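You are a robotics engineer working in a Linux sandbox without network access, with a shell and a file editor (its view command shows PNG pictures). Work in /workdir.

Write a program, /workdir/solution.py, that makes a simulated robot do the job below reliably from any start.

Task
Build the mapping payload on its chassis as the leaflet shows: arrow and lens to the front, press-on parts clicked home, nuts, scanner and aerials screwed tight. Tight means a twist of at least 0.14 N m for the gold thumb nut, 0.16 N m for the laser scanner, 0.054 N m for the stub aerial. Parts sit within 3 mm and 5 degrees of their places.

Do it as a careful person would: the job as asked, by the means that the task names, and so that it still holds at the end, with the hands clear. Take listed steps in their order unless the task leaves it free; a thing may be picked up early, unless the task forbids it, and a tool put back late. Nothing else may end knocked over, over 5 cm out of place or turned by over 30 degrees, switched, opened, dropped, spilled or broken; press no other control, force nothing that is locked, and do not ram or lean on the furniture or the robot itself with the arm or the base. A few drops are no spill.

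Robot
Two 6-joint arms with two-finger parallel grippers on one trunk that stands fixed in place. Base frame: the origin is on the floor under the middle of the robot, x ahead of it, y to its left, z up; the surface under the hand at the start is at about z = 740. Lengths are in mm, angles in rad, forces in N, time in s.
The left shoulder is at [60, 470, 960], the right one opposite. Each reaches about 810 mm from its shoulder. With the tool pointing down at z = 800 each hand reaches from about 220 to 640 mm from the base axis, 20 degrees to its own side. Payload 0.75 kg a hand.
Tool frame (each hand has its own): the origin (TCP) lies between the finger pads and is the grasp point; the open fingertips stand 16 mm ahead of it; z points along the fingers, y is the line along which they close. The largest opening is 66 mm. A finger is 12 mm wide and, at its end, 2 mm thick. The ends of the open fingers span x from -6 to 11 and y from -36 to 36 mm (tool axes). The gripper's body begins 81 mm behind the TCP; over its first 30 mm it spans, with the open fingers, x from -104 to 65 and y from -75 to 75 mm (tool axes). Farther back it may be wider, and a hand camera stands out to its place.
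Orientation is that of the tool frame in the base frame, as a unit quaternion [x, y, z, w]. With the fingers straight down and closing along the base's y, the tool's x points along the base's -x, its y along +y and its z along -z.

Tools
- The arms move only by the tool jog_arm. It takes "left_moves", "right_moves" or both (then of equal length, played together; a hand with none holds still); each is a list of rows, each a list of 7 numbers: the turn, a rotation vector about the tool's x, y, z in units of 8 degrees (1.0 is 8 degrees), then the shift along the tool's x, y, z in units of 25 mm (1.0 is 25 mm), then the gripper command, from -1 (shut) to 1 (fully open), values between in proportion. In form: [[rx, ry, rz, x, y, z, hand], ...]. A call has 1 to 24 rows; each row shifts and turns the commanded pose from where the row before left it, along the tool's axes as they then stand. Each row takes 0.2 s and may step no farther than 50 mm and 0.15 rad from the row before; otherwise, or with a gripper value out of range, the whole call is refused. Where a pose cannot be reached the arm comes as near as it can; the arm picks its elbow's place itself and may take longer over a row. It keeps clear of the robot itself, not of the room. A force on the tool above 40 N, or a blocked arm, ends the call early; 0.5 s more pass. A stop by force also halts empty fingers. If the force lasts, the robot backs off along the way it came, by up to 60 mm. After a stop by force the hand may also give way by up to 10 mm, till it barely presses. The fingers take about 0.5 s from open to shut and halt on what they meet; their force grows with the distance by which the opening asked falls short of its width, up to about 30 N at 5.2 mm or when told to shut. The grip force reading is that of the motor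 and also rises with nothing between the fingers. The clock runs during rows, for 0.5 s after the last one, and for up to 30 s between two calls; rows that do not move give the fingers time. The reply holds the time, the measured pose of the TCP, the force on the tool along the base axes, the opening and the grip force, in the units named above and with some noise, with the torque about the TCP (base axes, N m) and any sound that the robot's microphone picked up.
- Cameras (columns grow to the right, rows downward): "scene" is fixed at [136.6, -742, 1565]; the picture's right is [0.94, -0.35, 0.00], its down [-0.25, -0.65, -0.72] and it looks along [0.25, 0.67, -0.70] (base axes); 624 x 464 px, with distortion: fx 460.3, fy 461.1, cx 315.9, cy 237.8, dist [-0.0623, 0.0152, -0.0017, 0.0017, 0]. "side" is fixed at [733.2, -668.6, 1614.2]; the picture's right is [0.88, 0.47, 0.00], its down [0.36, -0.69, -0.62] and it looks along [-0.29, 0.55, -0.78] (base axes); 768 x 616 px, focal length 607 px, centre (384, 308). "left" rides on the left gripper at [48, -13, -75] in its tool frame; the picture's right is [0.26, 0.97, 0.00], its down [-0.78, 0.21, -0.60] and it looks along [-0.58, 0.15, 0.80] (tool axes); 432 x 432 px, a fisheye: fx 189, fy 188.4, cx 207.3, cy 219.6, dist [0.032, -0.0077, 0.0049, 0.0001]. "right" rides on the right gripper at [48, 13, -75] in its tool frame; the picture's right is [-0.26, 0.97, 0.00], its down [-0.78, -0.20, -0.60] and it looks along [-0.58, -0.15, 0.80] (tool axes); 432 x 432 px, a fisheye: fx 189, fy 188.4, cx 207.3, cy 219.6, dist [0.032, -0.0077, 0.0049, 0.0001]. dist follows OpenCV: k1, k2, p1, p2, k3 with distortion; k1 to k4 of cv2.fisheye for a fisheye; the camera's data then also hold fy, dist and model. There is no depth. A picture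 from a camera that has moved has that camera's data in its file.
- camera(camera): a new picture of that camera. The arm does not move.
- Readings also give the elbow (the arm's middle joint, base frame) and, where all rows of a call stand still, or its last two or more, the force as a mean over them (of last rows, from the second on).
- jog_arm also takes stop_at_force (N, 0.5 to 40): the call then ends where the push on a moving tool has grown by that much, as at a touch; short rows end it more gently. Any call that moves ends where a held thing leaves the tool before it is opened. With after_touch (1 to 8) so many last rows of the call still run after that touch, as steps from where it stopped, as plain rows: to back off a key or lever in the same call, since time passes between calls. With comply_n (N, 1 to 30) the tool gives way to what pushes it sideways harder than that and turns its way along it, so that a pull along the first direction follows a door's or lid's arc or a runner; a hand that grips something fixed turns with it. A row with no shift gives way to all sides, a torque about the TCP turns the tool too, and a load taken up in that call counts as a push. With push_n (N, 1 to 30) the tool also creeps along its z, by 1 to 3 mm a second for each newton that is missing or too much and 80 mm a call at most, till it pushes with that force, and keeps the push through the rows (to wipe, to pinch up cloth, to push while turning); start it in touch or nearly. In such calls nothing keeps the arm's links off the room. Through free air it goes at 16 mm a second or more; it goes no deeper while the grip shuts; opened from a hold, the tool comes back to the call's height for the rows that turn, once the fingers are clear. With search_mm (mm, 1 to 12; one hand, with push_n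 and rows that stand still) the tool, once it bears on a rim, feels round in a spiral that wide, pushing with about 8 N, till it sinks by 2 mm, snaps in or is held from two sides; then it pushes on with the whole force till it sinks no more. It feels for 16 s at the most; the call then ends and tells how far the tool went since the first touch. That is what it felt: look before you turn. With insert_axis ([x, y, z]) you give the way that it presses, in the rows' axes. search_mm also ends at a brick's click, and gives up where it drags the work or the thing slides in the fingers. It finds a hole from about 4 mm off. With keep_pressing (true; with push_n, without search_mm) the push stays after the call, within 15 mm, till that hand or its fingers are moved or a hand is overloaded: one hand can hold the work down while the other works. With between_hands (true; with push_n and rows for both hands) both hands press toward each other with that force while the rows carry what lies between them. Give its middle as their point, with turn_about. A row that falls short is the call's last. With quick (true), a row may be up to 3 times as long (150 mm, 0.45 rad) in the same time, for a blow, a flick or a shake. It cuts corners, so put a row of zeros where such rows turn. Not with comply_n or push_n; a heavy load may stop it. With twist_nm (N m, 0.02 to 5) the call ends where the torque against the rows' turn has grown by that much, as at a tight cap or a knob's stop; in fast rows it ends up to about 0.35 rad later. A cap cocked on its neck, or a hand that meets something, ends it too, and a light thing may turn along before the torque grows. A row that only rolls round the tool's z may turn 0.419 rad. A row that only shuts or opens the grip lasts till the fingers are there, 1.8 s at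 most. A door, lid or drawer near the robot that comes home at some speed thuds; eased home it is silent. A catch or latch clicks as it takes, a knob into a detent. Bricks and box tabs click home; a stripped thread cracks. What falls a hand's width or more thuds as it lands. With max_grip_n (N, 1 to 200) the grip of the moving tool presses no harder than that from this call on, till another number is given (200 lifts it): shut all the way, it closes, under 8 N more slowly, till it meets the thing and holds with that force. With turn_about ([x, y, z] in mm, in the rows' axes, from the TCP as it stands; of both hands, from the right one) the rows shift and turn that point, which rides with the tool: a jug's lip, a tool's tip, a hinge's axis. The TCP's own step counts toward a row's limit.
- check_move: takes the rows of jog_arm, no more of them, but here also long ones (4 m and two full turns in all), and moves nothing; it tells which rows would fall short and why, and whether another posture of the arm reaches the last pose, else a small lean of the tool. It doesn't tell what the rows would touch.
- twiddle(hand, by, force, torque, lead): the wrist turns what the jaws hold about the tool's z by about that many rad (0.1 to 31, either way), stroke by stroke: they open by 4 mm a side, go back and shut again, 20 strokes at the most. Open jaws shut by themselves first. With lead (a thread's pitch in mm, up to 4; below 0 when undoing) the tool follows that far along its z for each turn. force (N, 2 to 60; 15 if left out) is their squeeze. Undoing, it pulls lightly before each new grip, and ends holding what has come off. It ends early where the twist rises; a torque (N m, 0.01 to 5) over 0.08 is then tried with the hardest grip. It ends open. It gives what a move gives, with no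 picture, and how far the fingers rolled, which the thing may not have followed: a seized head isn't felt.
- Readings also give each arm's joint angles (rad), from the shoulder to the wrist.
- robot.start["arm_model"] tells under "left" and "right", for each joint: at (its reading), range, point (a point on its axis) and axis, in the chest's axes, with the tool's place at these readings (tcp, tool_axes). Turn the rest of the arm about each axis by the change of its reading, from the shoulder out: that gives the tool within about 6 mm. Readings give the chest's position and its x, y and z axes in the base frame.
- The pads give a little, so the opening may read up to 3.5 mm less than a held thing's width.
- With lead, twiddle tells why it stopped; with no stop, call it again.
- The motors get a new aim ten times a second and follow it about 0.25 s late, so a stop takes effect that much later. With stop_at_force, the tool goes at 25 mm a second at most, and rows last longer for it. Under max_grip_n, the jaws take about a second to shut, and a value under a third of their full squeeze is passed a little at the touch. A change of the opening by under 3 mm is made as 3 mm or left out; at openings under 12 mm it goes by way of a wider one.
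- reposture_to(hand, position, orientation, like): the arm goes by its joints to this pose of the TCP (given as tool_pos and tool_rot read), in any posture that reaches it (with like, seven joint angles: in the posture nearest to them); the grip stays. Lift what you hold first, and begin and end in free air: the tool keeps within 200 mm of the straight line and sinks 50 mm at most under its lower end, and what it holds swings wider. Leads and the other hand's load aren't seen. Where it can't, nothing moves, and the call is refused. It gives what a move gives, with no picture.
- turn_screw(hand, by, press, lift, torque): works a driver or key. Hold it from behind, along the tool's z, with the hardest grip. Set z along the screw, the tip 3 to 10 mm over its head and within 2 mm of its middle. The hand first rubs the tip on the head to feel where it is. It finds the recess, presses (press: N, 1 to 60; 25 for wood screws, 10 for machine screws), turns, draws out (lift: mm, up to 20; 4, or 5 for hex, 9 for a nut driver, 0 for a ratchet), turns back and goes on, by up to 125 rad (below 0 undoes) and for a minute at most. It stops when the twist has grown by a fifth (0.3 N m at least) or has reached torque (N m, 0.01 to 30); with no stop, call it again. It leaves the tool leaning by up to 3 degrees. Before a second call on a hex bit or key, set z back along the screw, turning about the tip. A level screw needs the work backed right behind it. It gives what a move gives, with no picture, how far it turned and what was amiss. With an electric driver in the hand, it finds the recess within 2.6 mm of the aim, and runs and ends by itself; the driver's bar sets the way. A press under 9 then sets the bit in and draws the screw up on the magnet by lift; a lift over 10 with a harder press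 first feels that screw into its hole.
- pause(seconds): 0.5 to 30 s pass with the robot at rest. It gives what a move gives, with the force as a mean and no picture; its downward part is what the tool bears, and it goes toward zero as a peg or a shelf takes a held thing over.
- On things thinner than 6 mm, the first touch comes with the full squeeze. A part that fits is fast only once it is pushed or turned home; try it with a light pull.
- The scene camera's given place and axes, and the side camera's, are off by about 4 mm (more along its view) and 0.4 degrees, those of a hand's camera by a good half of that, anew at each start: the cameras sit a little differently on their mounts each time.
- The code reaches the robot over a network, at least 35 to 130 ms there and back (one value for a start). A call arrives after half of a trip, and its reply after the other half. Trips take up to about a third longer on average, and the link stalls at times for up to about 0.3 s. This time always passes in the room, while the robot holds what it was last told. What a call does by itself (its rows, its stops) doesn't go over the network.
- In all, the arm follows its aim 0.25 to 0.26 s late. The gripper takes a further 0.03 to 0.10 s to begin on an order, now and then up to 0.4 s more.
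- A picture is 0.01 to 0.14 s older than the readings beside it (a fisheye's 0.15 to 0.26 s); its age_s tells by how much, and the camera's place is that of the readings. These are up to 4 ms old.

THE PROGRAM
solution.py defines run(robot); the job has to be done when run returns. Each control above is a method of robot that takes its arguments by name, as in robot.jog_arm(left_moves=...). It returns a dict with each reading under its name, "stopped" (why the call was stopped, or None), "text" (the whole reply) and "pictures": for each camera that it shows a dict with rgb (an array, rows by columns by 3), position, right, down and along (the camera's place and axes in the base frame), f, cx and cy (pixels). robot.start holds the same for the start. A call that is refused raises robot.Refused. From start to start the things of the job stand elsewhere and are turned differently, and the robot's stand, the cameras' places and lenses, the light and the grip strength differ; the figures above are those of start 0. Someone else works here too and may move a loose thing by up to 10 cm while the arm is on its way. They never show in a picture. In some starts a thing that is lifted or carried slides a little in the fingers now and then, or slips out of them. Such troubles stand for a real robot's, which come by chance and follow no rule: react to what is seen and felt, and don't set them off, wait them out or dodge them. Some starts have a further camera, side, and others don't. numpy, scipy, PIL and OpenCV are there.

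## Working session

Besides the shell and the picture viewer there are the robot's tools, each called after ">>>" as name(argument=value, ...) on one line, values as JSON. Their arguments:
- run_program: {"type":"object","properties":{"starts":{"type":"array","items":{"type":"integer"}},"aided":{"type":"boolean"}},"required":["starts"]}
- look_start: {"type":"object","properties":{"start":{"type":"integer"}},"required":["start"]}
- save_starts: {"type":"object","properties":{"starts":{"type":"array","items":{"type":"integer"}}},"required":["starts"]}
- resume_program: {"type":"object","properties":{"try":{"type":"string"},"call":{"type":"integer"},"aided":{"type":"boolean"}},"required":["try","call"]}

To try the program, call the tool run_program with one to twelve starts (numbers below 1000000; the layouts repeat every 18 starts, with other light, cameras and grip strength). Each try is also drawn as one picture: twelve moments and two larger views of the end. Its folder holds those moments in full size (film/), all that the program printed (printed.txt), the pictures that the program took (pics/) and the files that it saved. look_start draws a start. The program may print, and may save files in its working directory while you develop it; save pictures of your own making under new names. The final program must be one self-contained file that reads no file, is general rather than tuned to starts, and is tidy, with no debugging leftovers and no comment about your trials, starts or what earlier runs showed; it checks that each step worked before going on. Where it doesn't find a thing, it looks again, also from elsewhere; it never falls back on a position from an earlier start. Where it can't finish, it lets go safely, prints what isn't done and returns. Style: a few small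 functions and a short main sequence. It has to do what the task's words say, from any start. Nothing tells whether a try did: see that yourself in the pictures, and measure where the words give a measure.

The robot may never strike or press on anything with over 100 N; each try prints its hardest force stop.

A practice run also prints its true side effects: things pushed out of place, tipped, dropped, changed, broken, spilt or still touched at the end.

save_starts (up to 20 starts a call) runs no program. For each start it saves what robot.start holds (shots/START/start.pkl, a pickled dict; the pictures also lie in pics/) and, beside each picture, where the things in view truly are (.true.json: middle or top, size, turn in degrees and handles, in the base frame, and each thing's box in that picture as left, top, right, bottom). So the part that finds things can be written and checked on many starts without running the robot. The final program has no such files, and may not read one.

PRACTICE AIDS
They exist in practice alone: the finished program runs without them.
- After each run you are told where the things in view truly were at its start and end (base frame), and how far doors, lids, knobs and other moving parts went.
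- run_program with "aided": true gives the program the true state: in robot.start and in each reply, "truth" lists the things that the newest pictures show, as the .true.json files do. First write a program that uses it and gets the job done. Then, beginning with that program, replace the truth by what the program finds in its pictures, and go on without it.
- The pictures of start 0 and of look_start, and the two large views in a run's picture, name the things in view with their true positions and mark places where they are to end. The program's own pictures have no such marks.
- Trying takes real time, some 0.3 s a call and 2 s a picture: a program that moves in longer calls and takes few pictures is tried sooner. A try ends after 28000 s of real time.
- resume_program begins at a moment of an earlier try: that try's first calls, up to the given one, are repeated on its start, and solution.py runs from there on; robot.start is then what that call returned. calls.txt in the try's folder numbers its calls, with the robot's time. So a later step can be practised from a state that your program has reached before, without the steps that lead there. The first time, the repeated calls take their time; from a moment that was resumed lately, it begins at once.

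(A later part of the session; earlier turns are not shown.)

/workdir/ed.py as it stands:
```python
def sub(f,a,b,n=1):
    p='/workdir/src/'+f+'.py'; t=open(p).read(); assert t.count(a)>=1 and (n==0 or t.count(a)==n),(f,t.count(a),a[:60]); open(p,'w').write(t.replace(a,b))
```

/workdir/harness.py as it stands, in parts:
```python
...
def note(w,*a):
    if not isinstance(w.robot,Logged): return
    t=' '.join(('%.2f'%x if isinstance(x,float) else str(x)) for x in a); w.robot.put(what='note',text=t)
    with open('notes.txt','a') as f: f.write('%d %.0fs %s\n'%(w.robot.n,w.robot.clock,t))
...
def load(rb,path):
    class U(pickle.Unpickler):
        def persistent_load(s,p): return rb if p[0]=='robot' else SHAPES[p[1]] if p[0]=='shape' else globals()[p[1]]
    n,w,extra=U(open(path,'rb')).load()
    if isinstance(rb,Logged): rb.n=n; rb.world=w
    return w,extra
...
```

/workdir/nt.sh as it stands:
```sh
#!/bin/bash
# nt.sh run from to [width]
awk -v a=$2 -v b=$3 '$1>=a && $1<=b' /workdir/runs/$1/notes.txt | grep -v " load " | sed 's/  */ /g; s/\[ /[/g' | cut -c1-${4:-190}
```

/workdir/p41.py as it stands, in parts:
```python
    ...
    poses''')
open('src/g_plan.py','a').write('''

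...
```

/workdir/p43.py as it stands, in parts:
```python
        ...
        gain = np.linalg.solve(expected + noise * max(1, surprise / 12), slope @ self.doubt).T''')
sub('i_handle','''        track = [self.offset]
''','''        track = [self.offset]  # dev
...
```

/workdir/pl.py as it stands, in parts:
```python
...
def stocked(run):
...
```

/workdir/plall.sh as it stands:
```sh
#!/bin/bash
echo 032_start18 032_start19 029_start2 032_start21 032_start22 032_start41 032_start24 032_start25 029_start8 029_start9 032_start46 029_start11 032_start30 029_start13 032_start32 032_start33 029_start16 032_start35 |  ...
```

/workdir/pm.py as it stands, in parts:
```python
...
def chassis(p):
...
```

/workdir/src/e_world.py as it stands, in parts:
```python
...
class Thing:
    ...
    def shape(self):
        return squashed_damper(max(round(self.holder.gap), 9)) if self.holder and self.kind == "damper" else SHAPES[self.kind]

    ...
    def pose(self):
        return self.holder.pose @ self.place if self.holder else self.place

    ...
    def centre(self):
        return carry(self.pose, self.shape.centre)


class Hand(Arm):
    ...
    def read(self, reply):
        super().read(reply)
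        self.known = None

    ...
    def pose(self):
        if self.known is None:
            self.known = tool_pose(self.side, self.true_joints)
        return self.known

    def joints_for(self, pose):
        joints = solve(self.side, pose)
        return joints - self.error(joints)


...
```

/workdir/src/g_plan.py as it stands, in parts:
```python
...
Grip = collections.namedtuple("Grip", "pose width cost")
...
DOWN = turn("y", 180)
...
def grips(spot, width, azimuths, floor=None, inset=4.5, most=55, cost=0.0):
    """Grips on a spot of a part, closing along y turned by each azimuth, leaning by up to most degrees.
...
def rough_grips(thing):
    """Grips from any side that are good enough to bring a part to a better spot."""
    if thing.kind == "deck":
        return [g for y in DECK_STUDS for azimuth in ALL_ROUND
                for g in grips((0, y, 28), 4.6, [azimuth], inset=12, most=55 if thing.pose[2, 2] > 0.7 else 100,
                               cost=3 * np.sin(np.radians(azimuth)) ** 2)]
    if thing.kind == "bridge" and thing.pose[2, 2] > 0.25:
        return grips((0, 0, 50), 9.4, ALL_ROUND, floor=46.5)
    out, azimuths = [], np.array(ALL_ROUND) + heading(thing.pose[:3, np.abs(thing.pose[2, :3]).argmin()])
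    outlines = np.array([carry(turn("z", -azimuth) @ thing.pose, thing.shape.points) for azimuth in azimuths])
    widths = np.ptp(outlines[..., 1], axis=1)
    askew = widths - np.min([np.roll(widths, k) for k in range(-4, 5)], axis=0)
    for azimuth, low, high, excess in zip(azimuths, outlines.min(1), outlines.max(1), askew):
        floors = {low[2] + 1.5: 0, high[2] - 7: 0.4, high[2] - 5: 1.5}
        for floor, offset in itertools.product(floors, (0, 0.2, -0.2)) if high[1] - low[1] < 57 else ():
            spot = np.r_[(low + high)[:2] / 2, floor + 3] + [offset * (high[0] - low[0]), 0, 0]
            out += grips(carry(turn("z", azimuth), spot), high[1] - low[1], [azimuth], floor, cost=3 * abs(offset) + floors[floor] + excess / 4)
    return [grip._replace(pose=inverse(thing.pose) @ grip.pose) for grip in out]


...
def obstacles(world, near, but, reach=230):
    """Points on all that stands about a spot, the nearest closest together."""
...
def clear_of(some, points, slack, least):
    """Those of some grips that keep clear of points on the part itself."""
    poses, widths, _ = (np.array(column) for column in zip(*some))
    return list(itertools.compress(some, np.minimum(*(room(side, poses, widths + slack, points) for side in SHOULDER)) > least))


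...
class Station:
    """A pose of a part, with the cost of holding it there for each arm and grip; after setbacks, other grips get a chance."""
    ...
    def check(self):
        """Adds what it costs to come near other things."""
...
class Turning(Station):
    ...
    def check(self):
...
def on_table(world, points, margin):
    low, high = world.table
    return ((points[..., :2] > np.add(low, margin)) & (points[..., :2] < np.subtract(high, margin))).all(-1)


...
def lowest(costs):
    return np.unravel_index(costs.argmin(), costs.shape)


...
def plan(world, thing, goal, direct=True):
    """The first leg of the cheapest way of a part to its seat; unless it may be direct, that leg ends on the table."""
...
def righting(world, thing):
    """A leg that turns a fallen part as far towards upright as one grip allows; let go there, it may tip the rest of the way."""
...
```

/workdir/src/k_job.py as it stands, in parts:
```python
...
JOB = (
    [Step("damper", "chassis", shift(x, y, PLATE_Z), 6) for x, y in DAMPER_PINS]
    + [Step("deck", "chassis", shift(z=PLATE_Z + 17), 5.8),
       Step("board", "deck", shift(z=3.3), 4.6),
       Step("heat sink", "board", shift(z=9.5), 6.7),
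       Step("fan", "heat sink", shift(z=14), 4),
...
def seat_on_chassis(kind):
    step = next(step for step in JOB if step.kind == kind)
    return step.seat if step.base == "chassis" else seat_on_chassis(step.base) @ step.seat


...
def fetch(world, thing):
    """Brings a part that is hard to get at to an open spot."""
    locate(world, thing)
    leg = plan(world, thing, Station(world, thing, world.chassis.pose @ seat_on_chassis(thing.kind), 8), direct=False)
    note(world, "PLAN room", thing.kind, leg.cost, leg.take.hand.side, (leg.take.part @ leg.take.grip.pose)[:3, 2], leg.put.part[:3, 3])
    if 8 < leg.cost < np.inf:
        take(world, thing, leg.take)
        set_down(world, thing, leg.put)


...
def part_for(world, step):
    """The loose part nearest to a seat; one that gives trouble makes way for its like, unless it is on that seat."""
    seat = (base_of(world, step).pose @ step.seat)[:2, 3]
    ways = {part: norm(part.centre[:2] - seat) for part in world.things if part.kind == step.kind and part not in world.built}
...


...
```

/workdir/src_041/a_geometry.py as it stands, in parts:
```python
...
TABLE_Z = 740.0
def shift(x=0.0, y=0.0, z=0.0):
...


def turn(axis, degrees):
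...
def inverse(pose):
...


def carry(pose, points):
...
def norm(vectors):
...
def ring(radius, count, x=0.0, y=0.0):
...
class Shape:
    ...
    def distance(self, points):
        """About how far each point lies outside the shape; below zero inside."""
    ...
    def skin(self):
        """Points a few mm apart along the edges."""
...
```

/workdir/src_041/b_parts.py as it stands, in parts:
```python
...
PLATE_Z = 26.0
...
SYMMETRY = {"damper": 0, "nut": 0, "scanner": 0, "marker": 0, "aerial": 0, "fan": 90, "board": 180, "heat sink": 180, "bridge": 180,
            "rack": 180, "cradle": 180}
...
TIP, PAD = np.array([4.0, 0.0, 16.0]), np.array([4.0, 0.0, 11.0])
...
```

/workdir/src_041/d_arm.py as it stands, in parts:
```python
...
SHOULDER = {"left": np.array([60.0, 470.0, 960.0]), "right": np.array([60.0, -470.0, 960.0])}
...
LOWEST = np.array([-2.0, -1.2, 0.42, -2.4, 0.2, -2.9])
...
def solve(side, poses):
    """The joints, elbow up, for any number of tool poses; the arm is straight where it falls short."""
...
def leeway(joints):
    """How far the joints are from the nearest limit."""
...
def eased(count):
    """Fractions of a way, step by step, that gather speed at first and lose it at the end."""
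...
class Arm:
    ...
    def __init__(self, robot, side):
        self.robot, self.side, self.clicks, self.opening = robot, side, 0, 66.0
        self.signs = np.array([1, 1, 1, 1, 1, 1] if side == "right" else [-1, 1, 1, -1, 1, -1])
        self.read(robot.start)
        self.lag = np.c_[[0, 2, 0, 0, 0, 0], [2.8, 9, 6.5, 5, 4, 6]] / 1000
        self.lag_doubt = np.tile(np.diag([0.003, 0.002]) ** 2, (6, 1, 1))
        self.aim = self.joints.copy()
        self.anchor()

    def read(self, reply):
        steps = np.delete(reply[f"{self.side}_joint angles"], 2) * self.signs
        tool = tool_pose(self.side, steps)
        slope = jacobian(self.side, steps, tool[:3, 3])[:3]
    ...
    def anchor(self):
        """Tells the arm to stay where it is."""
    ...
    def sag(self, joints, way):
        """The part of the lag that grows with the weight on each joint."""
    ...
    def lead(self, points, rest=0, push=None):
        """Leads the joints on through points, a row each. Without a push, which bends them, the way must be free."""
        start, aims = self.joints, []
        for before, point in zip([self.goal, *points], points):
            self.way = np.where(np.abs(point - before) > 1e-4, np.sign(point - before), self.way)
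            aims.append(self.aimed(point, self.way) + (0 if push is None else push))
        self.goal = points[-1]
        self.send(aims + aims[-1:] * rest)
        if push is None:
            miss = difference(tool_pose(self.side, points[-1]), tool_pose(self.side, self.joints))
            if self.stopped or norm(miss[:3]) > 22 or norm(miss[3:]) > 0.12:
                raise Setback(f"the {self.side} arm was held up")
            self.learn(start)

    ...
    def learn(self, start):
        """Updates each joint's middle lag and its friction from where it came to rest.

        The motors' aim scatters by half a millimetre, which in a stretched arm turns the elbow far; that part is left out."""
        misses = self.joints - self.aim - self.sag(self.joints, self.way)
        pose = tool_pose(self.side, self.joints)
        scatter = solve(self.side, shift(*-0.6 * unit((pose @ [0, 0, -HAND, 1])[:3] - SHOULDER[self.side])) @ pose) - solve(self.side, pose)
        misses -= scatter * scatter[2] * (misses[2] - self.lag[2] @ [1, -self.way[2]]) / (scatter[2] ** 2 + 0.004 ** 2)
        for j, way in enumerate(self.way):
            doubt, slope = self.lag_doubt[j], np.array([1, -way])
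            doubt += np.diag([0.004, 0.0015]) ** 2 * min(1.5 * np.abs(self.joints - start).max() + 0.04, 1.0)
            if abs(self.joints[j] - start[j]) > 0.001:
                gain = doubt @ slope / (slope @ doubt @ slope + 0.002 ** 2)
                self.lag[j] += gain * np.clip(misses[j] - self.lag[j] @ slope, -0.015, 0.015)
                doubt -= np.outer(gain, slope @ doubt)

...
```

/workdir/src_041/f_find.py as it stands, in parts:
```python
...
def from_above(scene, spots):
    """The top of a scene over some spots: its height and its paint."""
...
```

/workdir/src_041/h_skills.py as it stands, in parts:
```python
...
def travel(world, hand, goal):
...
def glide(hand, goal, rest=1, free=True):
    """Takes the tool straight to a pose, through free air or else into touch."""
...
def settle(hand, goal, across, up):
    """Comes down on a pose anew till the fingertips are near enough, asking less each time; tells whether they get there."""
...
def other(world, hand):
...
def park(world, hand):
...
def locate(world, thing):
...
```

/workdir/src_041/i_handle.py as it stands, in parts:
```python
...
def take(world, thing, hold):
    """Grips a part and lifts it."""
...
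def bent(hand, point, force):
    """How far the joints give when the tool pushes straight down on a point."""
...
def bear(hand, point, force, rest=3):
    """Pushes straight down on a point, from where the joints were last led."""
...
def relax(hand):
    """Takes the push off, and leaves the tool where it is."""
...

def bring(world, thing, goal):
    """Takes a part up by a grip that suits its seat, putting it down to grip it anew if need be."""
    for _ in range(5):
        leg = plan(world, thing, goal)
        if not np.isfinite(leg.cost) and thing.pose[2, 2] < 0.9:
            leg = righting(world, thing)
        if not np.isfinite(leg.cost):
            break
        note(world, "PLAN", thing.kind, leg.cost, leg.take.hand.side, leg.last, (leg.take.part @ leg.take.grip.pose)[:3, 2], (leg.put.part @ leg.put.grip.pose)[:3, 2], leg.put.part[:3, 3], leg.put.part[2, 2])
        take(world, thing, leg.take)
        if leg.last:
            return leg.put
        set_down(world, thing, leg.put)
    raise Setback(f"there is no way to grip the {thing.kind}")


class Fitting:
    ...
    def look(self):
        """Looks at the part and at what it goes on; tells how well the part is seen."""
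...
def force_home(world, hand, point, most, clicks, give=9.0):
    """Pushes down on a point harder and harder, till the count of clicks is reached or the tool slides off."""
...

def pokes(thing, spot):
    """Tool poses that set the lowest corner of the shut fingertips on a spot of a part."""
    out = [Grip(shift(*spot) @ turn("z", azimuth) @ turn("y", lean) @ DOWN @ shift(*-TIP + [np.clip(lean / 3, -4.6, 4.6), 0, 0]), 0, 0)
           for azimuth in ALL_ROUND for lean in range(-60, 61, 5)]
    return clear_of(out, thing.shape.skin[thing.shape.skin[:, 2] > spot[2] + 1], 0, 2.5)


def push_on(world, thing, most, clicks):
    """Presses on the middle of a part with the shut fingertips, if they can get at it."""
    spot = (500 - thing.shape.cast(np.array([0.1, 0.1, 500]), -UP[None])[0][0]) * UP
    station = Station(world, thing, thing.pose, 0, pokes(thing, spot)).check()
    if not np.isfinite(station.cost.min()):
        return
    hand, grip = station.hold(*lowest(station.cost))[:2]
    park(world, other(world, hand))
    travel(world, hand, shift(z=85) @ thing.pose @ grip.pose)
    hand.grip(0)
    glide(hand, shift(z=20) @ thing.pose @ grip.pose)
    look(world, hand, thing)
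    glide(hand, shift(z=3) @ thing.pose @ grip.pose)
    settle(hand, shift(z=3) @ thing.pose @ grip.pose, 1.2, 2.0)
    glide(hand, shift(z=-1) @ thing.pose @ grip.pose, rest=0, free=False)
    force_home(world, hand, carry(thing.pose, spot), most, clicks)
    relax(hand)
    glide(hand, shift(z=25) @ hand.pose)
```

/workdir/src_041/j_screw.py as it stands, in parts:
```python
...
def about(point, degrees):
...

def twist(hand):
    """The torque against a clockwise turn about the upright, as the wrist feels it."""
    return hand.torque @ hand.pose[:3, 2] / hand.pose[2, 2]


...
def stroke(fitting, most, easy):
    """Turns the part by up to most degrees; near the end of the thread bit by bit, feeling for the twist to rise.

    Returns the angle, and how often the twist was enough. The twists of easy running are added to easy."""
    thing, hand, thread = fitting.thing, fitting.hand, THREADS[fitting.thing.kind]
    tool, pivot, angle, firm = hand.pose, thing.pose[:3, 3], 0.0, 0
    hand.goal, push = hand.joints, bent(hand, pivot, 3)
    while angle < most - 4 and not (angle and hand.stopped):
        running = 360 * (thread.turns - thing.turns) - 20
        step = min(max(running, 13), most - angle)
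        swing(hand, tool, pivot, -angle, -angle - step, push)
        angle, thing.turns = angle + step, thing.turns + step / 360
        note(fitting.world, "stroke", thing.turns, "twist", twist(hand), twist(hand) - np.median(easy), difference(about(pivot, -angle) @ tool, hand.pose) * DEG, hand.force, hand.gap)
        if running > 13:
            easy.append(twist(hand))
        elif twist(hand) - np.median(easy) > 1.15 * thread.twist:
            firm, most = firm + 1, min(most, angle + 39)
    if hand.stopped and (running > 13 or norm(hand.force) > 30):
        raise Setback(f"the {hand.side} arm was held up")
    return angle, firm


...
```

```bash
cd /workdir && cat > p45.py <<'EOF'
from ed import sub
sub('g_plan','''        floors = {low[2] + 1.5: 0, high[2] - 7: 0.4, high[2] - 5: 1.5}
        for floor, offset in itertools.product(floors, (0, 0.2, -0.2)) if high[1] - low[1] < 57 else ():
''','''        floors = {low[2] + 1.5: 0, high[2] - 7: 0.4, high[2] - 5: 1.5}
        if thing.kind in ("damper", "marker"):
            out += grips(carry(turn("z", azimuth), (low + high) / 2), high[1] - low[1], [azimuth], inset=6, cost=excess / 4)
            continue
        for floor, offset in itertools.product(floors, (0, 0.2, -0.2)) if high[1] - low[1] < 57 else ():
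''')
sub('d_arm','''        self.read(robot.start)
        self.lag = np.c_[[0, 2, 0, 0, 0, 0], [2.8, 9, 6.5, 5, 4, 6]] / 1000
        self.lag_doubt = np.tile(np.diag([0.003, 0.002]) ** 2, (6, 1, 1))
        self.aim = self.joints.copy()
        self.anchor()
''','''        self.read(robot.start)
        self.forget_lag()
        self.aim = self.joints.copy()
        self.anchor()

    def forget_lag(self):
        self.lag = np.c_[[0, 2, 0, 0, 0, 0], [2.8, 9, 6.5, 5, 4, 6]] / 1000
        self.lag_doubt = np.tile(np.diag([0.003, 0.002]) ** 2, (6, 1, 1))
''')
sub('d_arm','''            if self.stopped or norm(miss[:3]) > 22 or norm(miss[3:]) > 0.12:
                raise''','''            if self.stopped or norm(miss[:3]) > 22 or norm(miss[3:]) > 0.12:
                self.forget_lag()
                raise''')
sub('d_arm','''        misses = self.joints - self.aim - self.sag(self.joints, self.way)
''','''        if min(self.joints[2], self.aim[2]) < LOWEST[2] + 0.03:
            return
        misses = self.joints - self.aim - self.sag(self.joints, self.way)
''')
sub('j_screw','''def twist(hand):''','''def scope(hand, pivot, most):
    """How far, up to most degrees, the tool can be turned clockwise about an upright axis before the arm comes to a limit."""
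    angles = np.arange(15, most + 1, 5)
    joints = np.array([hand.joints_for(about(pivot, -angle) @ hand.pose) for angle in angles])
    return angles[np.cumprod((leeway(joints) > -0.06) & (joints[:, 2] > LOWEST[2] + 0.06))[1:].sum()]


def twist(hand):''')
sub('j_screw','''    hand.goal, push = hand.joints, bent(hand, pivot, 3)
''','''    hand.goal, push, most = hand.joints, bent(hand, pivot, 3), scope(hand, pivot, most)
''')
sub('i_handle','''def bring(world, thing, goal):
    """Takes a part up by a grip that suits its seat, putting it down to grip it anew if need be."""
    for _ in range(5):
        leg = plan(world, thing, goal)
        if not np.isfinite(leg.cost) and thing.pose[2, 2] < 0.9:
            leg = righting(world, thing)
        if not''','''def touch(world, thing, hold):
    """Sets the shut fingertips on a part."""
    hand, grip = hold.hand, hold.grip
    park(world, other(world, hand))
    travel(world, hand, shift(z=85 if thing in world.built or thing.pose[2, 3] > TABLE_Z + PLATE_Z else 45) @ thing.pose @ grip.pose)
    hand.grip(0)
    glide(hand, shift(z=20) @ thing.pose @ grip.pose)
    look(world, hand, thing)
    glide(hand, shift(z=3) @ thing.pose @ grip.pose)
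    settle(hand, shift(z=3) @ thing.pose @ grip.pose, 1.2, 2.0)
    glide(hand, shift(z=-1) @ thing.pose @ grip.pose, rest=0, free=False)


def drag(world, thing, hold, way):
    """Draws a part over the table, with the shut fingertips on its top."""
    hand = hold.hand
    touch(world, thing, hold)
    start, push = thing.pose @ hold.grip.pose, bent(hand, thing.centre, 6)
    bear(hand, thing.centre, 6)
    hand.lead([hand.joints_for(shift(*share * way) @ start) for share in eased(20)], 1, push)
    relax(hand)
    glide(hand, shift(z=35) @ hand.pose)
    thing.place = shift(*way * bool(SYMMETRY.get(thing.kind, 360))) @ thing.place
    locate(world, thing)


def next_leg(world, thing, goal, direct=True):
    """The next leg of a part's way; if it lies badly for the fingers, it is first dragged to a better spot."""
    for drags in (3, 2, 1, 0):
        leg = plan(world, thing, goal, direct)
        if not np.isfinite(leg.cost) and thing.pose[2, 2] < 0.9:
            leg = righting(world, thing)
        worth = leg.cost - goal.cost.min() - 6 + thing.setbacks
        cost, hold, way = dragging(world, thing) if drags and worth > 8 else (np.inf, None, None)
        note(world, "DRAG?", thing.kind, leg.cost, worth, cost, way) if hold else None
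        if not cost < worth:
            return leg
        drag(world, thing, hold, way)


def bring(world, thing, goal):
    """Takes a part up by a grip that suits its seat, putting it down to grip it anew if need be."""
    for _ in range(5):
        leg = next_leg(world, thing, goal)
        if not''')
import re
s=open('src/i_handle.py').read()
a=s.index('def pokes(thing, spot):')
s=s[:a]+'''def push_on(world, thing, most, clicks):
    """Presses on the middle of a part with the shut fingertips, if they can get at it."""
    station = poking(world, thing, thing.pose[:3, 3])
    if np.isfinite(station.cost.min()):
        hold = station.hold(*lowest(station.cost))
        touch(world, thing, hold)
        force_home(world, hold.hand, carry(hold.hand.pose, TIP), most, clicks)
        relax(hold.hand)
        glide(hold.hand, shift(z=25) @ hold.hand.pose)
'''
s=s.replace("85 if thing in world.built or thing.pose[2, 3] > TABLE_Z + PLATE_Z else 45","85")
open('src/i_handle.py','w').write(s)
s=open('src/g_plan.py').read()
s+='''

def poking(world, thing, over):
    """A part with the ways to set the lowest corner of the shut fingertips on its top, over a given point."""
    spot = np.r_[over[:2], from_above([(thing.shape, thing.pose)], over[None] + 0.1)[0]]
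    tips = [Grip(inverse(thing.pose) @ shift(*spot) @ turn("z", azimuth) @ turn("y", lean) @ DOWN @ shift(*-TIP + [corner, 0, 0]), 0, 0)
            for azimuth in ALL_ROUND for lean in range(-60, 61, 5) for corner in [np.clip(lean / 3, -4.6, 4.6)]]
    higher = thing.shape.skin[carry(thing.pose, thing.shape.skin)[:, 2] > spot[2] + 1]
    return Station(world, thing, thing.pose, 0, clear_of(tips, higher, 0, 2.5) or tips).check()


def dragging(world, thing):
    """The best way to draw a low part over the table: its cost, the hold and the shift. Round parts follow badly."""
    start, offers = poking(world, thing, thing.centre), [(np.inf, None, None)]
    arm, grip = lowest(start.cost)
    hold, points = start.hold(arm, grip), obstacles(world, thing.centre, thing)
    for step in ring(60, 12) if thing.centre[2] < TABLE_Z + 18 and np.isfinite(start.cost.min()) else ():
        poses = [shift(*share * step) @ thing.pose for share in (0.2, 0.45, 0.7, 1)]
        if all(thing.shape.distance(carry(inverse(pose), points)).min() > -1 and on_table(world, pose[:3, 3], 20) for pose in poses):
            cost = max(Station(world, thing, pose, 0, [hold.grip]).check().cost[arm, 0] for pose in poses)
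            cost += min(Station(world, thing, poses[-1]).check().cost.min(), 25) + 30 * (SYMMETRY.get(thing.kind) == 0)
            offers.append((cost + 0.02 * abs(norm((poses[-1][:3, 3] - SHOULDER[hold.hand.side])[:2]) - 450), hold, np.r_[step, 0]))
    return min(offers, key=lambda offer: offer[0])
'''
open('src/g_plan.py','w').write(s)
sub('k_job','leg = plan(world, thing, Station(world, thing, world.chassis.pose @ seat_on_chassis(thing.kind), 8), direct=False)','leg = next_leg(world, thing, Station(world, thing, world.chassis.pose @ seat_on_chassis(thing.kind), 8), direct=False)')
EOF
python3 p45.py; cat > q9.py <<'EOF'
from dev import *
class R: Refused=Exception
w,_=load(R(),'runs/042_start64/ck_step0.pkl'); x=[t for t in w.things if t.kind=='fan'][0]
g=Station(w,x,w.chassis.pose@seat_on_chassis('fan'),8); t0=time.time()
print(plan(w,x,g,False).cost,g.cost.min()); c,h,way=dragging(w,x); print(c,way,(h.part@h.grip.pose)[:3,2],time.time()-t0)
x.place=shift(*way)@x.place; print(plan(w,x,g,False).cost,dragging(w,x)[::2])
w,_=load(R(),'runs/042_start63/ck_end.pkl'); x=part_for(w,JOB[3]); x.setbacks=0; print(x.centre)
g=Station(w,x,w.chassis.pose@JOB[3].seat,8).check(); l=plan(w,x,g); print(l.cost,(l.take.part@l.take.grip.pose)[:3,2],carry(l.take.part@l.take.grip.pose,TIP)-x.centre,solve('left',l.take.part@l.take.grip.pose)); print(dragging(w,x)[::2])
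EOF
python3 q9.py;  C=9.5 ./plall.sh 2>&1 | cut -c1-330
```

```text
21.504233604619127 1.5333283958496513
8.380990910906103 [ 0. 60.  0.] [ 0.54 -0.45 -0.71] 1.4780526161193848
8.27124708843146 (np.float64(14.989711819377266), array([-60.,   0.,   0.]))
[788.65 309.82 748.07]
inf [ 0.68 -0.18 -0.71] [ 1.26 -0.34 -3.89] [-0.2   1.35  0.44 -0.08  0.57  0.11]
(inf, None)
L0 4s aeri(260,0) r5>5 l30>30 =13
L1 5s aeri(260,-60) r5>5 l35>35 =15
L2 5s aeri(320,-100) r1>0 l30>30 =13
L3 4s nut(320,0) r10>10 l30>30 =11; aeri(260,-60) r5>5 l40>40 =16; aeri(570,-354) r40>40 =12
L4 4s aeri(260,0) r5>5 l30>30 =13; aeri(526,-353) r25>25 =10
L5 4s aeri(260,0) r1>0 l20>20 =12
L6 5s damp(593,37) =inf; aeri(260,0) r1>0 l15>15 =10
L7 5s 
L8 6s 
L9 5s damp(315,209) l30>30 l25>65 =10; damp(311,194) l30>30 l25>65 =10; aeri(320,0) r10>10 l20>20 =11; aeri(524,-307) r40>40 =12
L10 5s fan(340,120) l40>40 l50>50 =26; nut(320,-60) r10>10 l30>30 =11; scan(396,-438) r45>45 =10; aeri(280,-60) r10>10 l40>40 =16; aeri(580,-348) r40>40 =13
L11 4s damp(528,-11) l55>35 =10
L12 6s came(393,-149) r50>50 r40>50 =14; aeri(320,0) r10>10 l25>25 =13
L13 5s aeri(260,0) r0>0 l20>20 =12
L14 5s damp(340,-109) l35>35 r25>65 =12; aeri(320,0) r10>10 l25>25 =13
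L15 6s damp(300,-80) l15>15 l40>50 r20>20 =10; aeri(260,0) r0>0 l20>20 =12
L16 5s damp(252,167) l15>15 l25>65 =10; nut(530,-322) r40>40 =10; aeri(260,-60) r5>5 l45>45 =19; aeri(569,-408) r30>30 =10
L17 5s nut(504,-292) r45>45 =10; aeri(260,-60) r6>5 l45>45 =18; aeri(574,-402) r25>25 =11
```

```bash
cd /workdir && cat > q10.py <<'EOF'
from pl import *
w=stocked('032_start24')
for x in w.things:
    if x.kind=='damper' and x.centre[0]>540:
        G=rough_grips(x); s=Station(w,x,x.pose,9,G); n=np.isfinite(s.each).sum(); s.check()
        print(x.centre,x.pose[:3,2],n,np.isfinite(s.each).sum(),s.cost.min(),Station(w,x,x.pose).check().cost.min(), plan(w,x,Station(w,x,w.chassis.pose@JOB[0].seat,8).check()).cost)
        for a in range(2):
            for k in np.argsort(s.cost[a])[:3]: print(a,s.cost[a,k],(x.pose@G[k].pose)[:3,2],G[k].width)
print([(t.kind,t.pose[:3,3]) for t in w.things if t.kind in('leaflet','chassis')])
EOF
python3 q10.py
```

```text
[560.08  80.72 748.01] [-0.98 -0.19  0.  ] 85 67 0.888851482837106 1.400202999663193 4.715502970050838
0 0.888851482837106 [ 0.42  0.01 -0.91] 15.97479097229099
0 1.0264889963822372 [ 0.34  0.   -0.94] 15.97479097229099
0 1.0697274481653887 [ 0.34 -0.05 -0.94] 18.06419818677034
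1 inf [ 0.15 -0.8  -0.57] 21.256180985885635
1 inf [ 0.14 -0.75 -0.64] 21.256180985885635
1 inf [ 0.13 -0.69 -0.71] 21.256180985885635
[603.92  38.63 747.97] [ 0.99  0.13 -0.  ] 0 0 inf inf inf
0 inf [-0.11  0.81 -0.57] 21.257768890881607
0 inf [-0.1   0.76 -0.64] 21.257768890881607
0 inf [-0.09  0.7  -0.71] 21.257768890881607
1 inf [-0.11  0.81 -0.57] 21.257768890881607
1 inf [-0.1   0.76 -0.64] 21.257768890881607
1 inf [-0.09  0.7  -0.71] 21.257768890881607
[('chassis', array([450.38,  -2.88, 740.09])), ('leaflet', array([684.99,  30.69, 739.34]))]
```

```bash
cd /workdir && python3 - <<'EOF'
from ed import sub
sub('g_plan','''near = np.where((tips > 0.2) & (body > 3),''','''near = np.where((tips > 0.2 - DRAWN_IN[thing.kind] / 2) & (body > 3),''')
sub('g_plan','''REGRIP = 3.0
''','''REGRIP = 3.0
DRAWN_IN = collections.defaultdict(float, damper=2.0)  # How far the closing fingers draw a soft part in.
''')
sub('i_handle','''hand, drawn_in = hold.hand, 2.0 * (thing.kind == "damper")''','''hand, drawn_in = hold.hand, DRAWN_IN[thing.kind]''')
EOF
python3 q10.py | grep "^\[[0-9]"; python3 q9.py | tail -3;  C=7 ./plall.sh 2>&1 | sed 's/; */\n   /g' | grep "damp" | cut -c1-330; cat > q11.py <<'EOF'
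from dev import *
class R: Refused=Exception
w,_=load(R(),'runs/042_start63/ck_step3.pkl'); x=part_for(w,JOB[3]); x.setbacks=0; print(x.centre)
g=Station(w,x,w.chassis.pose@JOB[3].seat,8).check(); l=plan(w,x,g); print(l.cost,(l.take.part@l.take.grip.pose)[:3,2],carry(l.take.part@l.take.grip.pose,TIP)-x.centre,solve('left',l.take.part@l.take.grip.pose)); print(dragging(w,x)[::2])
EOF
python3 q11.py; grep CHECK runs/042_start63/notes.txt
```

```text
[560.08  80.72 748.01] [-0.98 -0.19  0.  ] 159 104 0.888851482837106 1.400202999663193 4.715502970050838
[603.92  38.63 747.97] [ 0.99  0.13 -0.  ] 41 19 2.0105022173207376 inf 11.124233038480554
[788.65 309.82 748.07]
inf [ 0.68 -0.18 -0.71] [ 1.26 -0.34 -3.89] [-0.2   1.35  0.44 -0.08  0.57  0.11]
(inf, None)
L1 5s damp(296,-10) r10>10 l25>65 =9
L2 5s damp(317,-10) r15>15 l25>65 =7
   damp(581,-85) r45>45 =8
   damp(300,60) l35>55 r20>20 =8
   damp(296,70) l20>20 r30>60 =9
L3 4s damp(250,-4) r10>10 l25>65 =9
L4 4s damp(508,327) l5>5 l25>65 =7
   damp(289,-80) l20>20 r25>65 =9
L5 4s damp(230,4) l15>15 r25>65 =8
L6 5s damp(294,68) l40>40 r30>60 =11
L9 6s damp(315,209) l30>30 l25>65 =10
   damp(311,194) l40>40 l25>65 =10
   damp(730,302) l45>45 =9
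   damp(297,-10) l5>5 r25>65 =7
L11 4s damp(528,-11) l55>35 =10
L14 5s damp(478,430) l10>10 l25>65 =7
   damp(335,-111) l45>45 r25>65 =11
L15 6s damp(300,-80) l15>15 l40>50 r20>20 =10
L16 5s damp(317,-10) l25>25 l25>65 =9
   damp(252,167) l15>15 l25>65 =10
   damp(315,9) l15>15 r30>60 =7
L17 5s damp(271,135) l15>15 l25>65 =7
   damp(298,50) l5>5 r30>60 =7
[782.16 310.78 748.48]
inf [-0.69  0.17 -0.7 ] [-1.29  0.33 -3.88] [-0.22  1.44  0.2   0.03  2.29 -3.11]
(np.float64(40.55566409779853), array([-30.  ,  51.96,   0.  ]))
94 146s CHECKPOINT step0 call 94
160 265s CHECKPOINT step1 call 160
223 348s CHECKPOINT step2 call 223
346 511s CHECKPOINT step3 call 346
462 689s CHECKPOINT end call 462
```

```bash
cd /workdir && python3 - <<'EOF'
from ed import sub
sub('g_plan','spare > -0.035','spare > -0.05')
sub('h_skills','HIGHEST + 0.04','HIGHEST + 0.05')
EOF
python3 q11.py; ./nt.sh 042_start86 1480 1760 170 | grep -v "stroke" | head -60
```

```text
[782.16 310.78 748.48]
inf [-0.69  0.17 -0.7 ] [-1.29  0.33 -3.88] [-0.22  1.44  0.2   0.03  2.29 -3.11]
(np.float64(40.55566409779853), array([-30.  ,  51.96,   0.  ]))
1483 2268s settle [-1.37 0.42 -0.39]
1485 2270s settle [2.27 0.24 1.89]
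1487 2272s settle [1.11 -0.22 6.06]
1489 2274s settle [2.1 0.16 2.21]
1495 2285s look 0.54 0.63 [0.06 0.21 2.71] TRUE [563 62 811] d[-3 -2 0] yaw -112(22) tilt 0(0) foot 772
1495 2285s settle [-1.12 0.27 -1.7 ]
1497 2287s settle [1.56 -0.12 3.9 ]
1499 2289s settle [1.46 0.44 2.6 ]
1501 2291s settle [1.09 -0.35 1.98]
1506 2302s settle [0.59 0.4 -3.25]
1508 2304s settle [0.34 -4.86 18.15]
1510 2306s settle [1.9 -4.86 18.28]
1512 2308s settle [4.15 -4.49 17.57]
1512 2308s SETBACK the fingers do not get round the aerial 
1520 2319s inspect aerial 0.83 TRUE [563 62 811] d[-2 -3 0] yaw 174(105) tilt 0(1) foot 772
1526 2329s settle [3.55 -1.76 16.99]
1528 2331s settle [-0.06 0.19 -0.61]
1529 2331s at aerial left miss [-0.29 -0.33 -0.7 ]
1535 2342s look 0.56 0.64 [-0.03 0.09 2.63] TRUE [563 62 811] d[-3 -2 0] yaw 100(170) tilt 0(0) foot 772
1535 2342s settle [1.02 0.08 -1.68]
1537 2344s settle [4.33 -3.67 17.23]
1539 2346s settle [-0.01 0.76 -2.15]
1544 2357s settle [0.26 0.87 -2.77]
1546 2359s settle [1.86 0.12 4.61]
1548 2361s settle [1.14 0.69 0.95]
1554 2373s look 0.58 0.65 [-0.01 0.13 2.25] TRUE [563 62 810] d[-3 -2 1] yaw -46(-44) tilt 0(0) foot 771
1554 2373s settle [-0.58 0.25 -2.96]
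1556 2375s settle [1.17 0.37 1.82]
1561 2386s settle [-0.68 0.9 -2.3 ]
1563 2388s settle [1.04 0.5 2.43]
1565 2390s settle [1.38 0.21 5.31]
1567 2392s settle [0.83 0.39 5.19]
1569 2394s settle [1.4 0.32 3.09]
1571 2396s settle [0.98 0.52 1.12]
1582 2410s look 0.61 0.63 [0.02 0.15 2. ] TRUE [563 62 810] d[-3 -2 0] yaw -157(67) tilt 0(0) foot 771
1582 2410s settle [-2.26 0.16 -5.12]
1584 2412s settle [2.2 -4.65 19. ]
1586 2414s settle [2.56 -4.84 18.82]
1588 2416s settle [2.79 -4.54 18.44]
1588 2416s SETBACK the fingers do not get round the aerial 
1596 2427s inspect aerial 0.84 TRUE [563 62 810] d[-2 -3 0] yaw -157(75) tilt 0(1) foot 771
1602 2437s settle [0.45 -0.94 -0.92]
1603 2437s at aerial left miss [0.21 -1.51 -0.8 ]
1614 2452s look 0.55 0.65 [-0.04 0.11 2.23] TRUE [563 62 810] d[-3 -2 1] yaw -157(67) tilt 0(0) foot 771
1614 2452s settle [-0.46 0.41 -1.28]
1624 2467s settle [0.29 0.6 0.14]
1635 2482s look 0.59 0.65 [-0.07 0.18 2.11] TRUE [563 62 810] d[-3 -2 0] yaw -157(67) tilt 0(0) foot 771
1635 2482s settle [-0.83 0.3 -0.29]
1645 2497s settle [0.09 0.11 -0.85]
1656 2512s look 0.56 0.65 [-0.06 0.21 2.03] TRUE [563 62 810] d[-3 -2 0] yaw -157(67) tilt 0(0) foot 771
1656 2512s settle [0.91 -0.33 0.55]
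1665 2525s settle [-0.47 0.16 0.13]
1676 2540s look 0.55 0.65 [-0.03 0.23 2.05] TRUE [563 62 810] d[-3 -2 0] yaw -157(67) tilt 0(0) foot 771
1676 2540s settle [0.09 -0.41 -0.85]
1686 2555s settle [0.99 0.73 1.68]
1688 2557s settle [0.95 -5.87 16.6 ]
1690 2559s settle [0.9 -5.54 16.7 ]
1692 2561s settle [1.34 -5.81 16.64]
1692 2561s SETBACK the fingers do not get round the aerial 
1695 2567s SETBACK the left arm was held up 
```

```bash
cd /workdir && ./nt.sh 042_start86 1555 1800 170 | grep  "stroke\|SETB\|CHECK\|look" | awk '{ if ($3=="stroke") printf "%s:%s/%s ", $1,$4,$7; else print "\n" $0}' | cut -c1-420 | grep -v "^$"
```

```text
1558:2.92/-0.07 1573:2.95/-0.06 1574:2.99/0.01 1575:3.02/0.03 1576:3.06/0.08 1577:3.10/0.12 1578:3.12/0.02 
1582 2410s look 0.61 0.63 [0.02 0.15 2. ] TRUE [563 62 810] d[-3 -2 0] yaw -157(67) tilt 0(0) foot 771
1588 2416s SETBACK the fingers do not get round the aerial 
1605:3.16/0.05 1606:3.20/-0.04 1607:3.23/-0.03 1608:3.27/0.12 1609:3.31/-0.01 1610:3.33/-0.04 
1614 2452s look 0.55 0.65 [-0.04 0.11 2.23] TRUE [563 62 810] d[-3 -2 1] yaw -157(67) tilt 0(0) foot 771
1616:3.37/0.03 1617:3.41/-0.00 1618:3.44/-0.08 1619:3.48/0.02 1620:3.51/-0.02 1621:3.54/-0.03 1626:3.58/-0.05 1627:3.61/-0.04 1628:3.65/-0.11 1629:3.69/0.01 1630:3.72/-0.03 1631:3.75/-0.11 
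1635 2482s look 0.59 0.65 [-0.07 0.18 2.11] TRUE [563 62 810] d[-3 -2 0] yaw -157(67) tilt 0(0) foot 771
1637:3.79/0.05 1638:3.82/0.01 1639:3.86/-0.09 1640:3.89/0.04 1641:3.93/0.02 1642:3.96/-0.08 1647:3.99/0.02 1648:4.03/0.03 1649:4.07/-0.07 1650:4.10/0.04 1651:4.14/-0.02 1652:4.17/-0.09 
1656 2512s look 0.56 0.65 [-0.06 0.21 2.03] TRUE [563 62 810] d[-3 -2 0] yaw -157(67) tilt 0(0) foot 771
1658:4.20/-0.04 1659:4.24/0.06 1660:4.27/-0.09 1661:4.31/0.01 1662:4.35/-0.01 1667:4.38/-0.08 1668:4.42/-0.00 1669:4.46/-0.11 1670:4.49/0.02 1671:4.53/-0.02 1672:4.56/-0.03 
1676 2540s look 0.55 0.65 [-0.03 0.23 2.05] TRUE [563 62 810] d[-3 -2 0] yaw -157(67) tilt 0(0) foot 771
1678:4.59/-0.01 1679:4.63/-0.00 1680:4.66/-0.06 1681:4.70/-0.02 1682:4.74/-0.03 1683:4.76/-0.08 
1692 2561s SETBACK the fingers do not get round the aerial 
1695 2567s SETBACK the left arm was held up 
1714:4.80/0.05 1715:4.84/0.03 1716:4.87/-0.02 1717:4.91/-0.00 1718:4.94/-0.01 1719:4.98/0.00 1720:5.01/-0.03 
1724 2605s look 0.54 0.65 [0. 0.11 2.22] TRUE [563 62 810] d[-3 -2 1] yaw -157(67) tilt 0(0) foot 771
1726:5.05/0.06 1727:5.09/0.06 1728:5.12/-0.02 1729:5.16/0.03 1730:5.19/0.06 1731:5.23/-0.01 1732:5.26/0.07 1737:5.30/0.01 1738:5.34/0.05 1739:5.37/-0.05 1740:5.41/0.04 1741:5.44/0.06 1742:5.48/-0.00 1743:5.51/0.10 
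1749 2639s look 0.56 0.62 [-0.18 0.04 1.99] TRUE [563 62 810] d[-3 -2 0] yaw -157(67) tilt 0(0) foot 771
1749 2639s SETBACK the aerial does not get tight 
1766:3.04/0.06 1767:3.07/0.04 1768:3.11/-0.04 1769:3.14/0.11 1770:3.18/-0.04 1771:3.22/-0.02 1772:3.25/0.02 
1776 2679s look 0.52 0.65 [-0.09 0.16 2.21] TRUE [563 62 810] d[-3 -2 1] yaw -157(67) tilt 0(0) foot 771
1778:3.29/0.04 1779:3.32/-0.03 1780:3.36/-0.04 1781:3.39/0.04 1782:3.43/0.00 1783:3.47/-0.09 1784:3.50/0.05 1791:3.54/0.03 1792:3.57/0.05 1793:3.61/-0.01 1794:3.64/0.05 1795:3.68/-0.05 1796:3.72/-0.07 1797:3.75/0.07 
```

```bash
cd /workdir && ls && wc -l src/*.py && cat build.py && cat e9.py
```

```text
a1.py
a2.py
a3.py
an0.py
at.py
base0.py
build.py
dev.py
dims
dims_mount_left.npy
dims_mount_right.npy
e1.py
e10.py
e11.py
e12.py
e13.py
e2.py
e3.py
e4.py
e5.py
e6.py
e7.py
e8.py
e9.py
ed.py
el.py
fitall.py
fv.py
g1.py
g2.py
g3.py
g4.py
g5.py
g6.py
g7.py
geo.py
handm.py
harness.py
jl.py
jl2.py
k1.pkl
k1.py
k2.py
lagplot.py
leaf.py
leaf2.py
lg.py
ms.py
nt.sh
p1.py
p2.py
p3.py
p38.py
p39.py
p40.py
p41.py
p42.py
p43.py
p44.py
p45.py
pics
pl.py
plall.sh
plot.py
pm.py
pv.py
q.py
q10.py
q11.py
q2.py
q3.py
q4.py
q5.py
q6.py
q7.py
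q8.py
q9.py
rep.py
runs
shots
show.py
show1.py
solution.py
src
src_029
src_033
src_037
src_041
st.py
start0
sv.py
sv2.py
sv3.py
sv4.py
svall.sh
sz.py
t1.py
t10.py
t11.py
t12.py
t13.py
t2.py
t3.py
t4.py
t5.py
t6.py
t7.py
t8.py
t9.py
ts.py
tsall.sh
v
wo.py
   203 src/a_geometry.py
   160 src/b_parts.py
   195 src/c_camera.py
   194 src/d_arm.py
   282 src/e_world.py
   264 src/f_find.py
   354 src/g_plan.py
   212 src/h_skills.py
   301 src/i_handle.py
    89 src/j_screw.py
   166 src/k_job.py
  2420 total
"""python3 build.py [exp-file]: writes solution.py from src (and the dev harness when an experiment is named)."""
import glob,sys,re
parts=sorted(glob.glob('/workdir/src/[a-y]_*.py'))
text='\n\n'.join(open(f).read().strip('\n')+'\n' for f in parts)
if len(sys.argv)>1:
    text="import os\nos.environ['OMP_NUM_THREADS']=os.environ['OPENBLAS_NUM_THREADS']='1'\n"+text+'\n\n'+open('/workdir/harness.py').read()+'\n\n'+open(sys.argv[1]).read()
    for a in sys.argv[2:]: text+='\n'+a+'\n'
else:
    text=''.join(l for l in text.splitlines(True) if not re.match(r'\s*note\(',l) and not l.rstrip().endswith('# dev'))
    text=open('/workdir/src/z_head.txt').read()+text
    assert not re.search(r'\b(note|truly|DEG|traceback)\b',text)
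compile(text,'solution.py','exec'); open('/workdir/solution.py','w').write(text); print(len(text.splitlines()),'lines')
def experiment(rb):
    if rb.start['clock']>0:
        w,ex=load(rb,CK); first=ex['step']; exec(PRE)
    else:
        w=World(rb); rb.world=w; get_bearings(w); first=0
        for x in w.things: note(w,'stock',x.kind,'LOST' if x.lost else '',x.centre,truly(w,x))
        make_room(w)
    done=[]
    for i in (STEPS or range(first,len(JOB))):
        save(w,'step%d'%i,step=i)
        if not build(w,JOB[i]): print('FAILED at',i,JOB[i].kind); break
    save(w,'end',step=i+1); recover(w)
    for h in w.hands: park(w,h)
    print('setbacks',[(x.kind,x.setbacks) for x in w.things if x.setbacks],'clicks',w.clicks,'cpu %.0f'%time.process_time())
CK=None; STEPS=None; PRE=''
```

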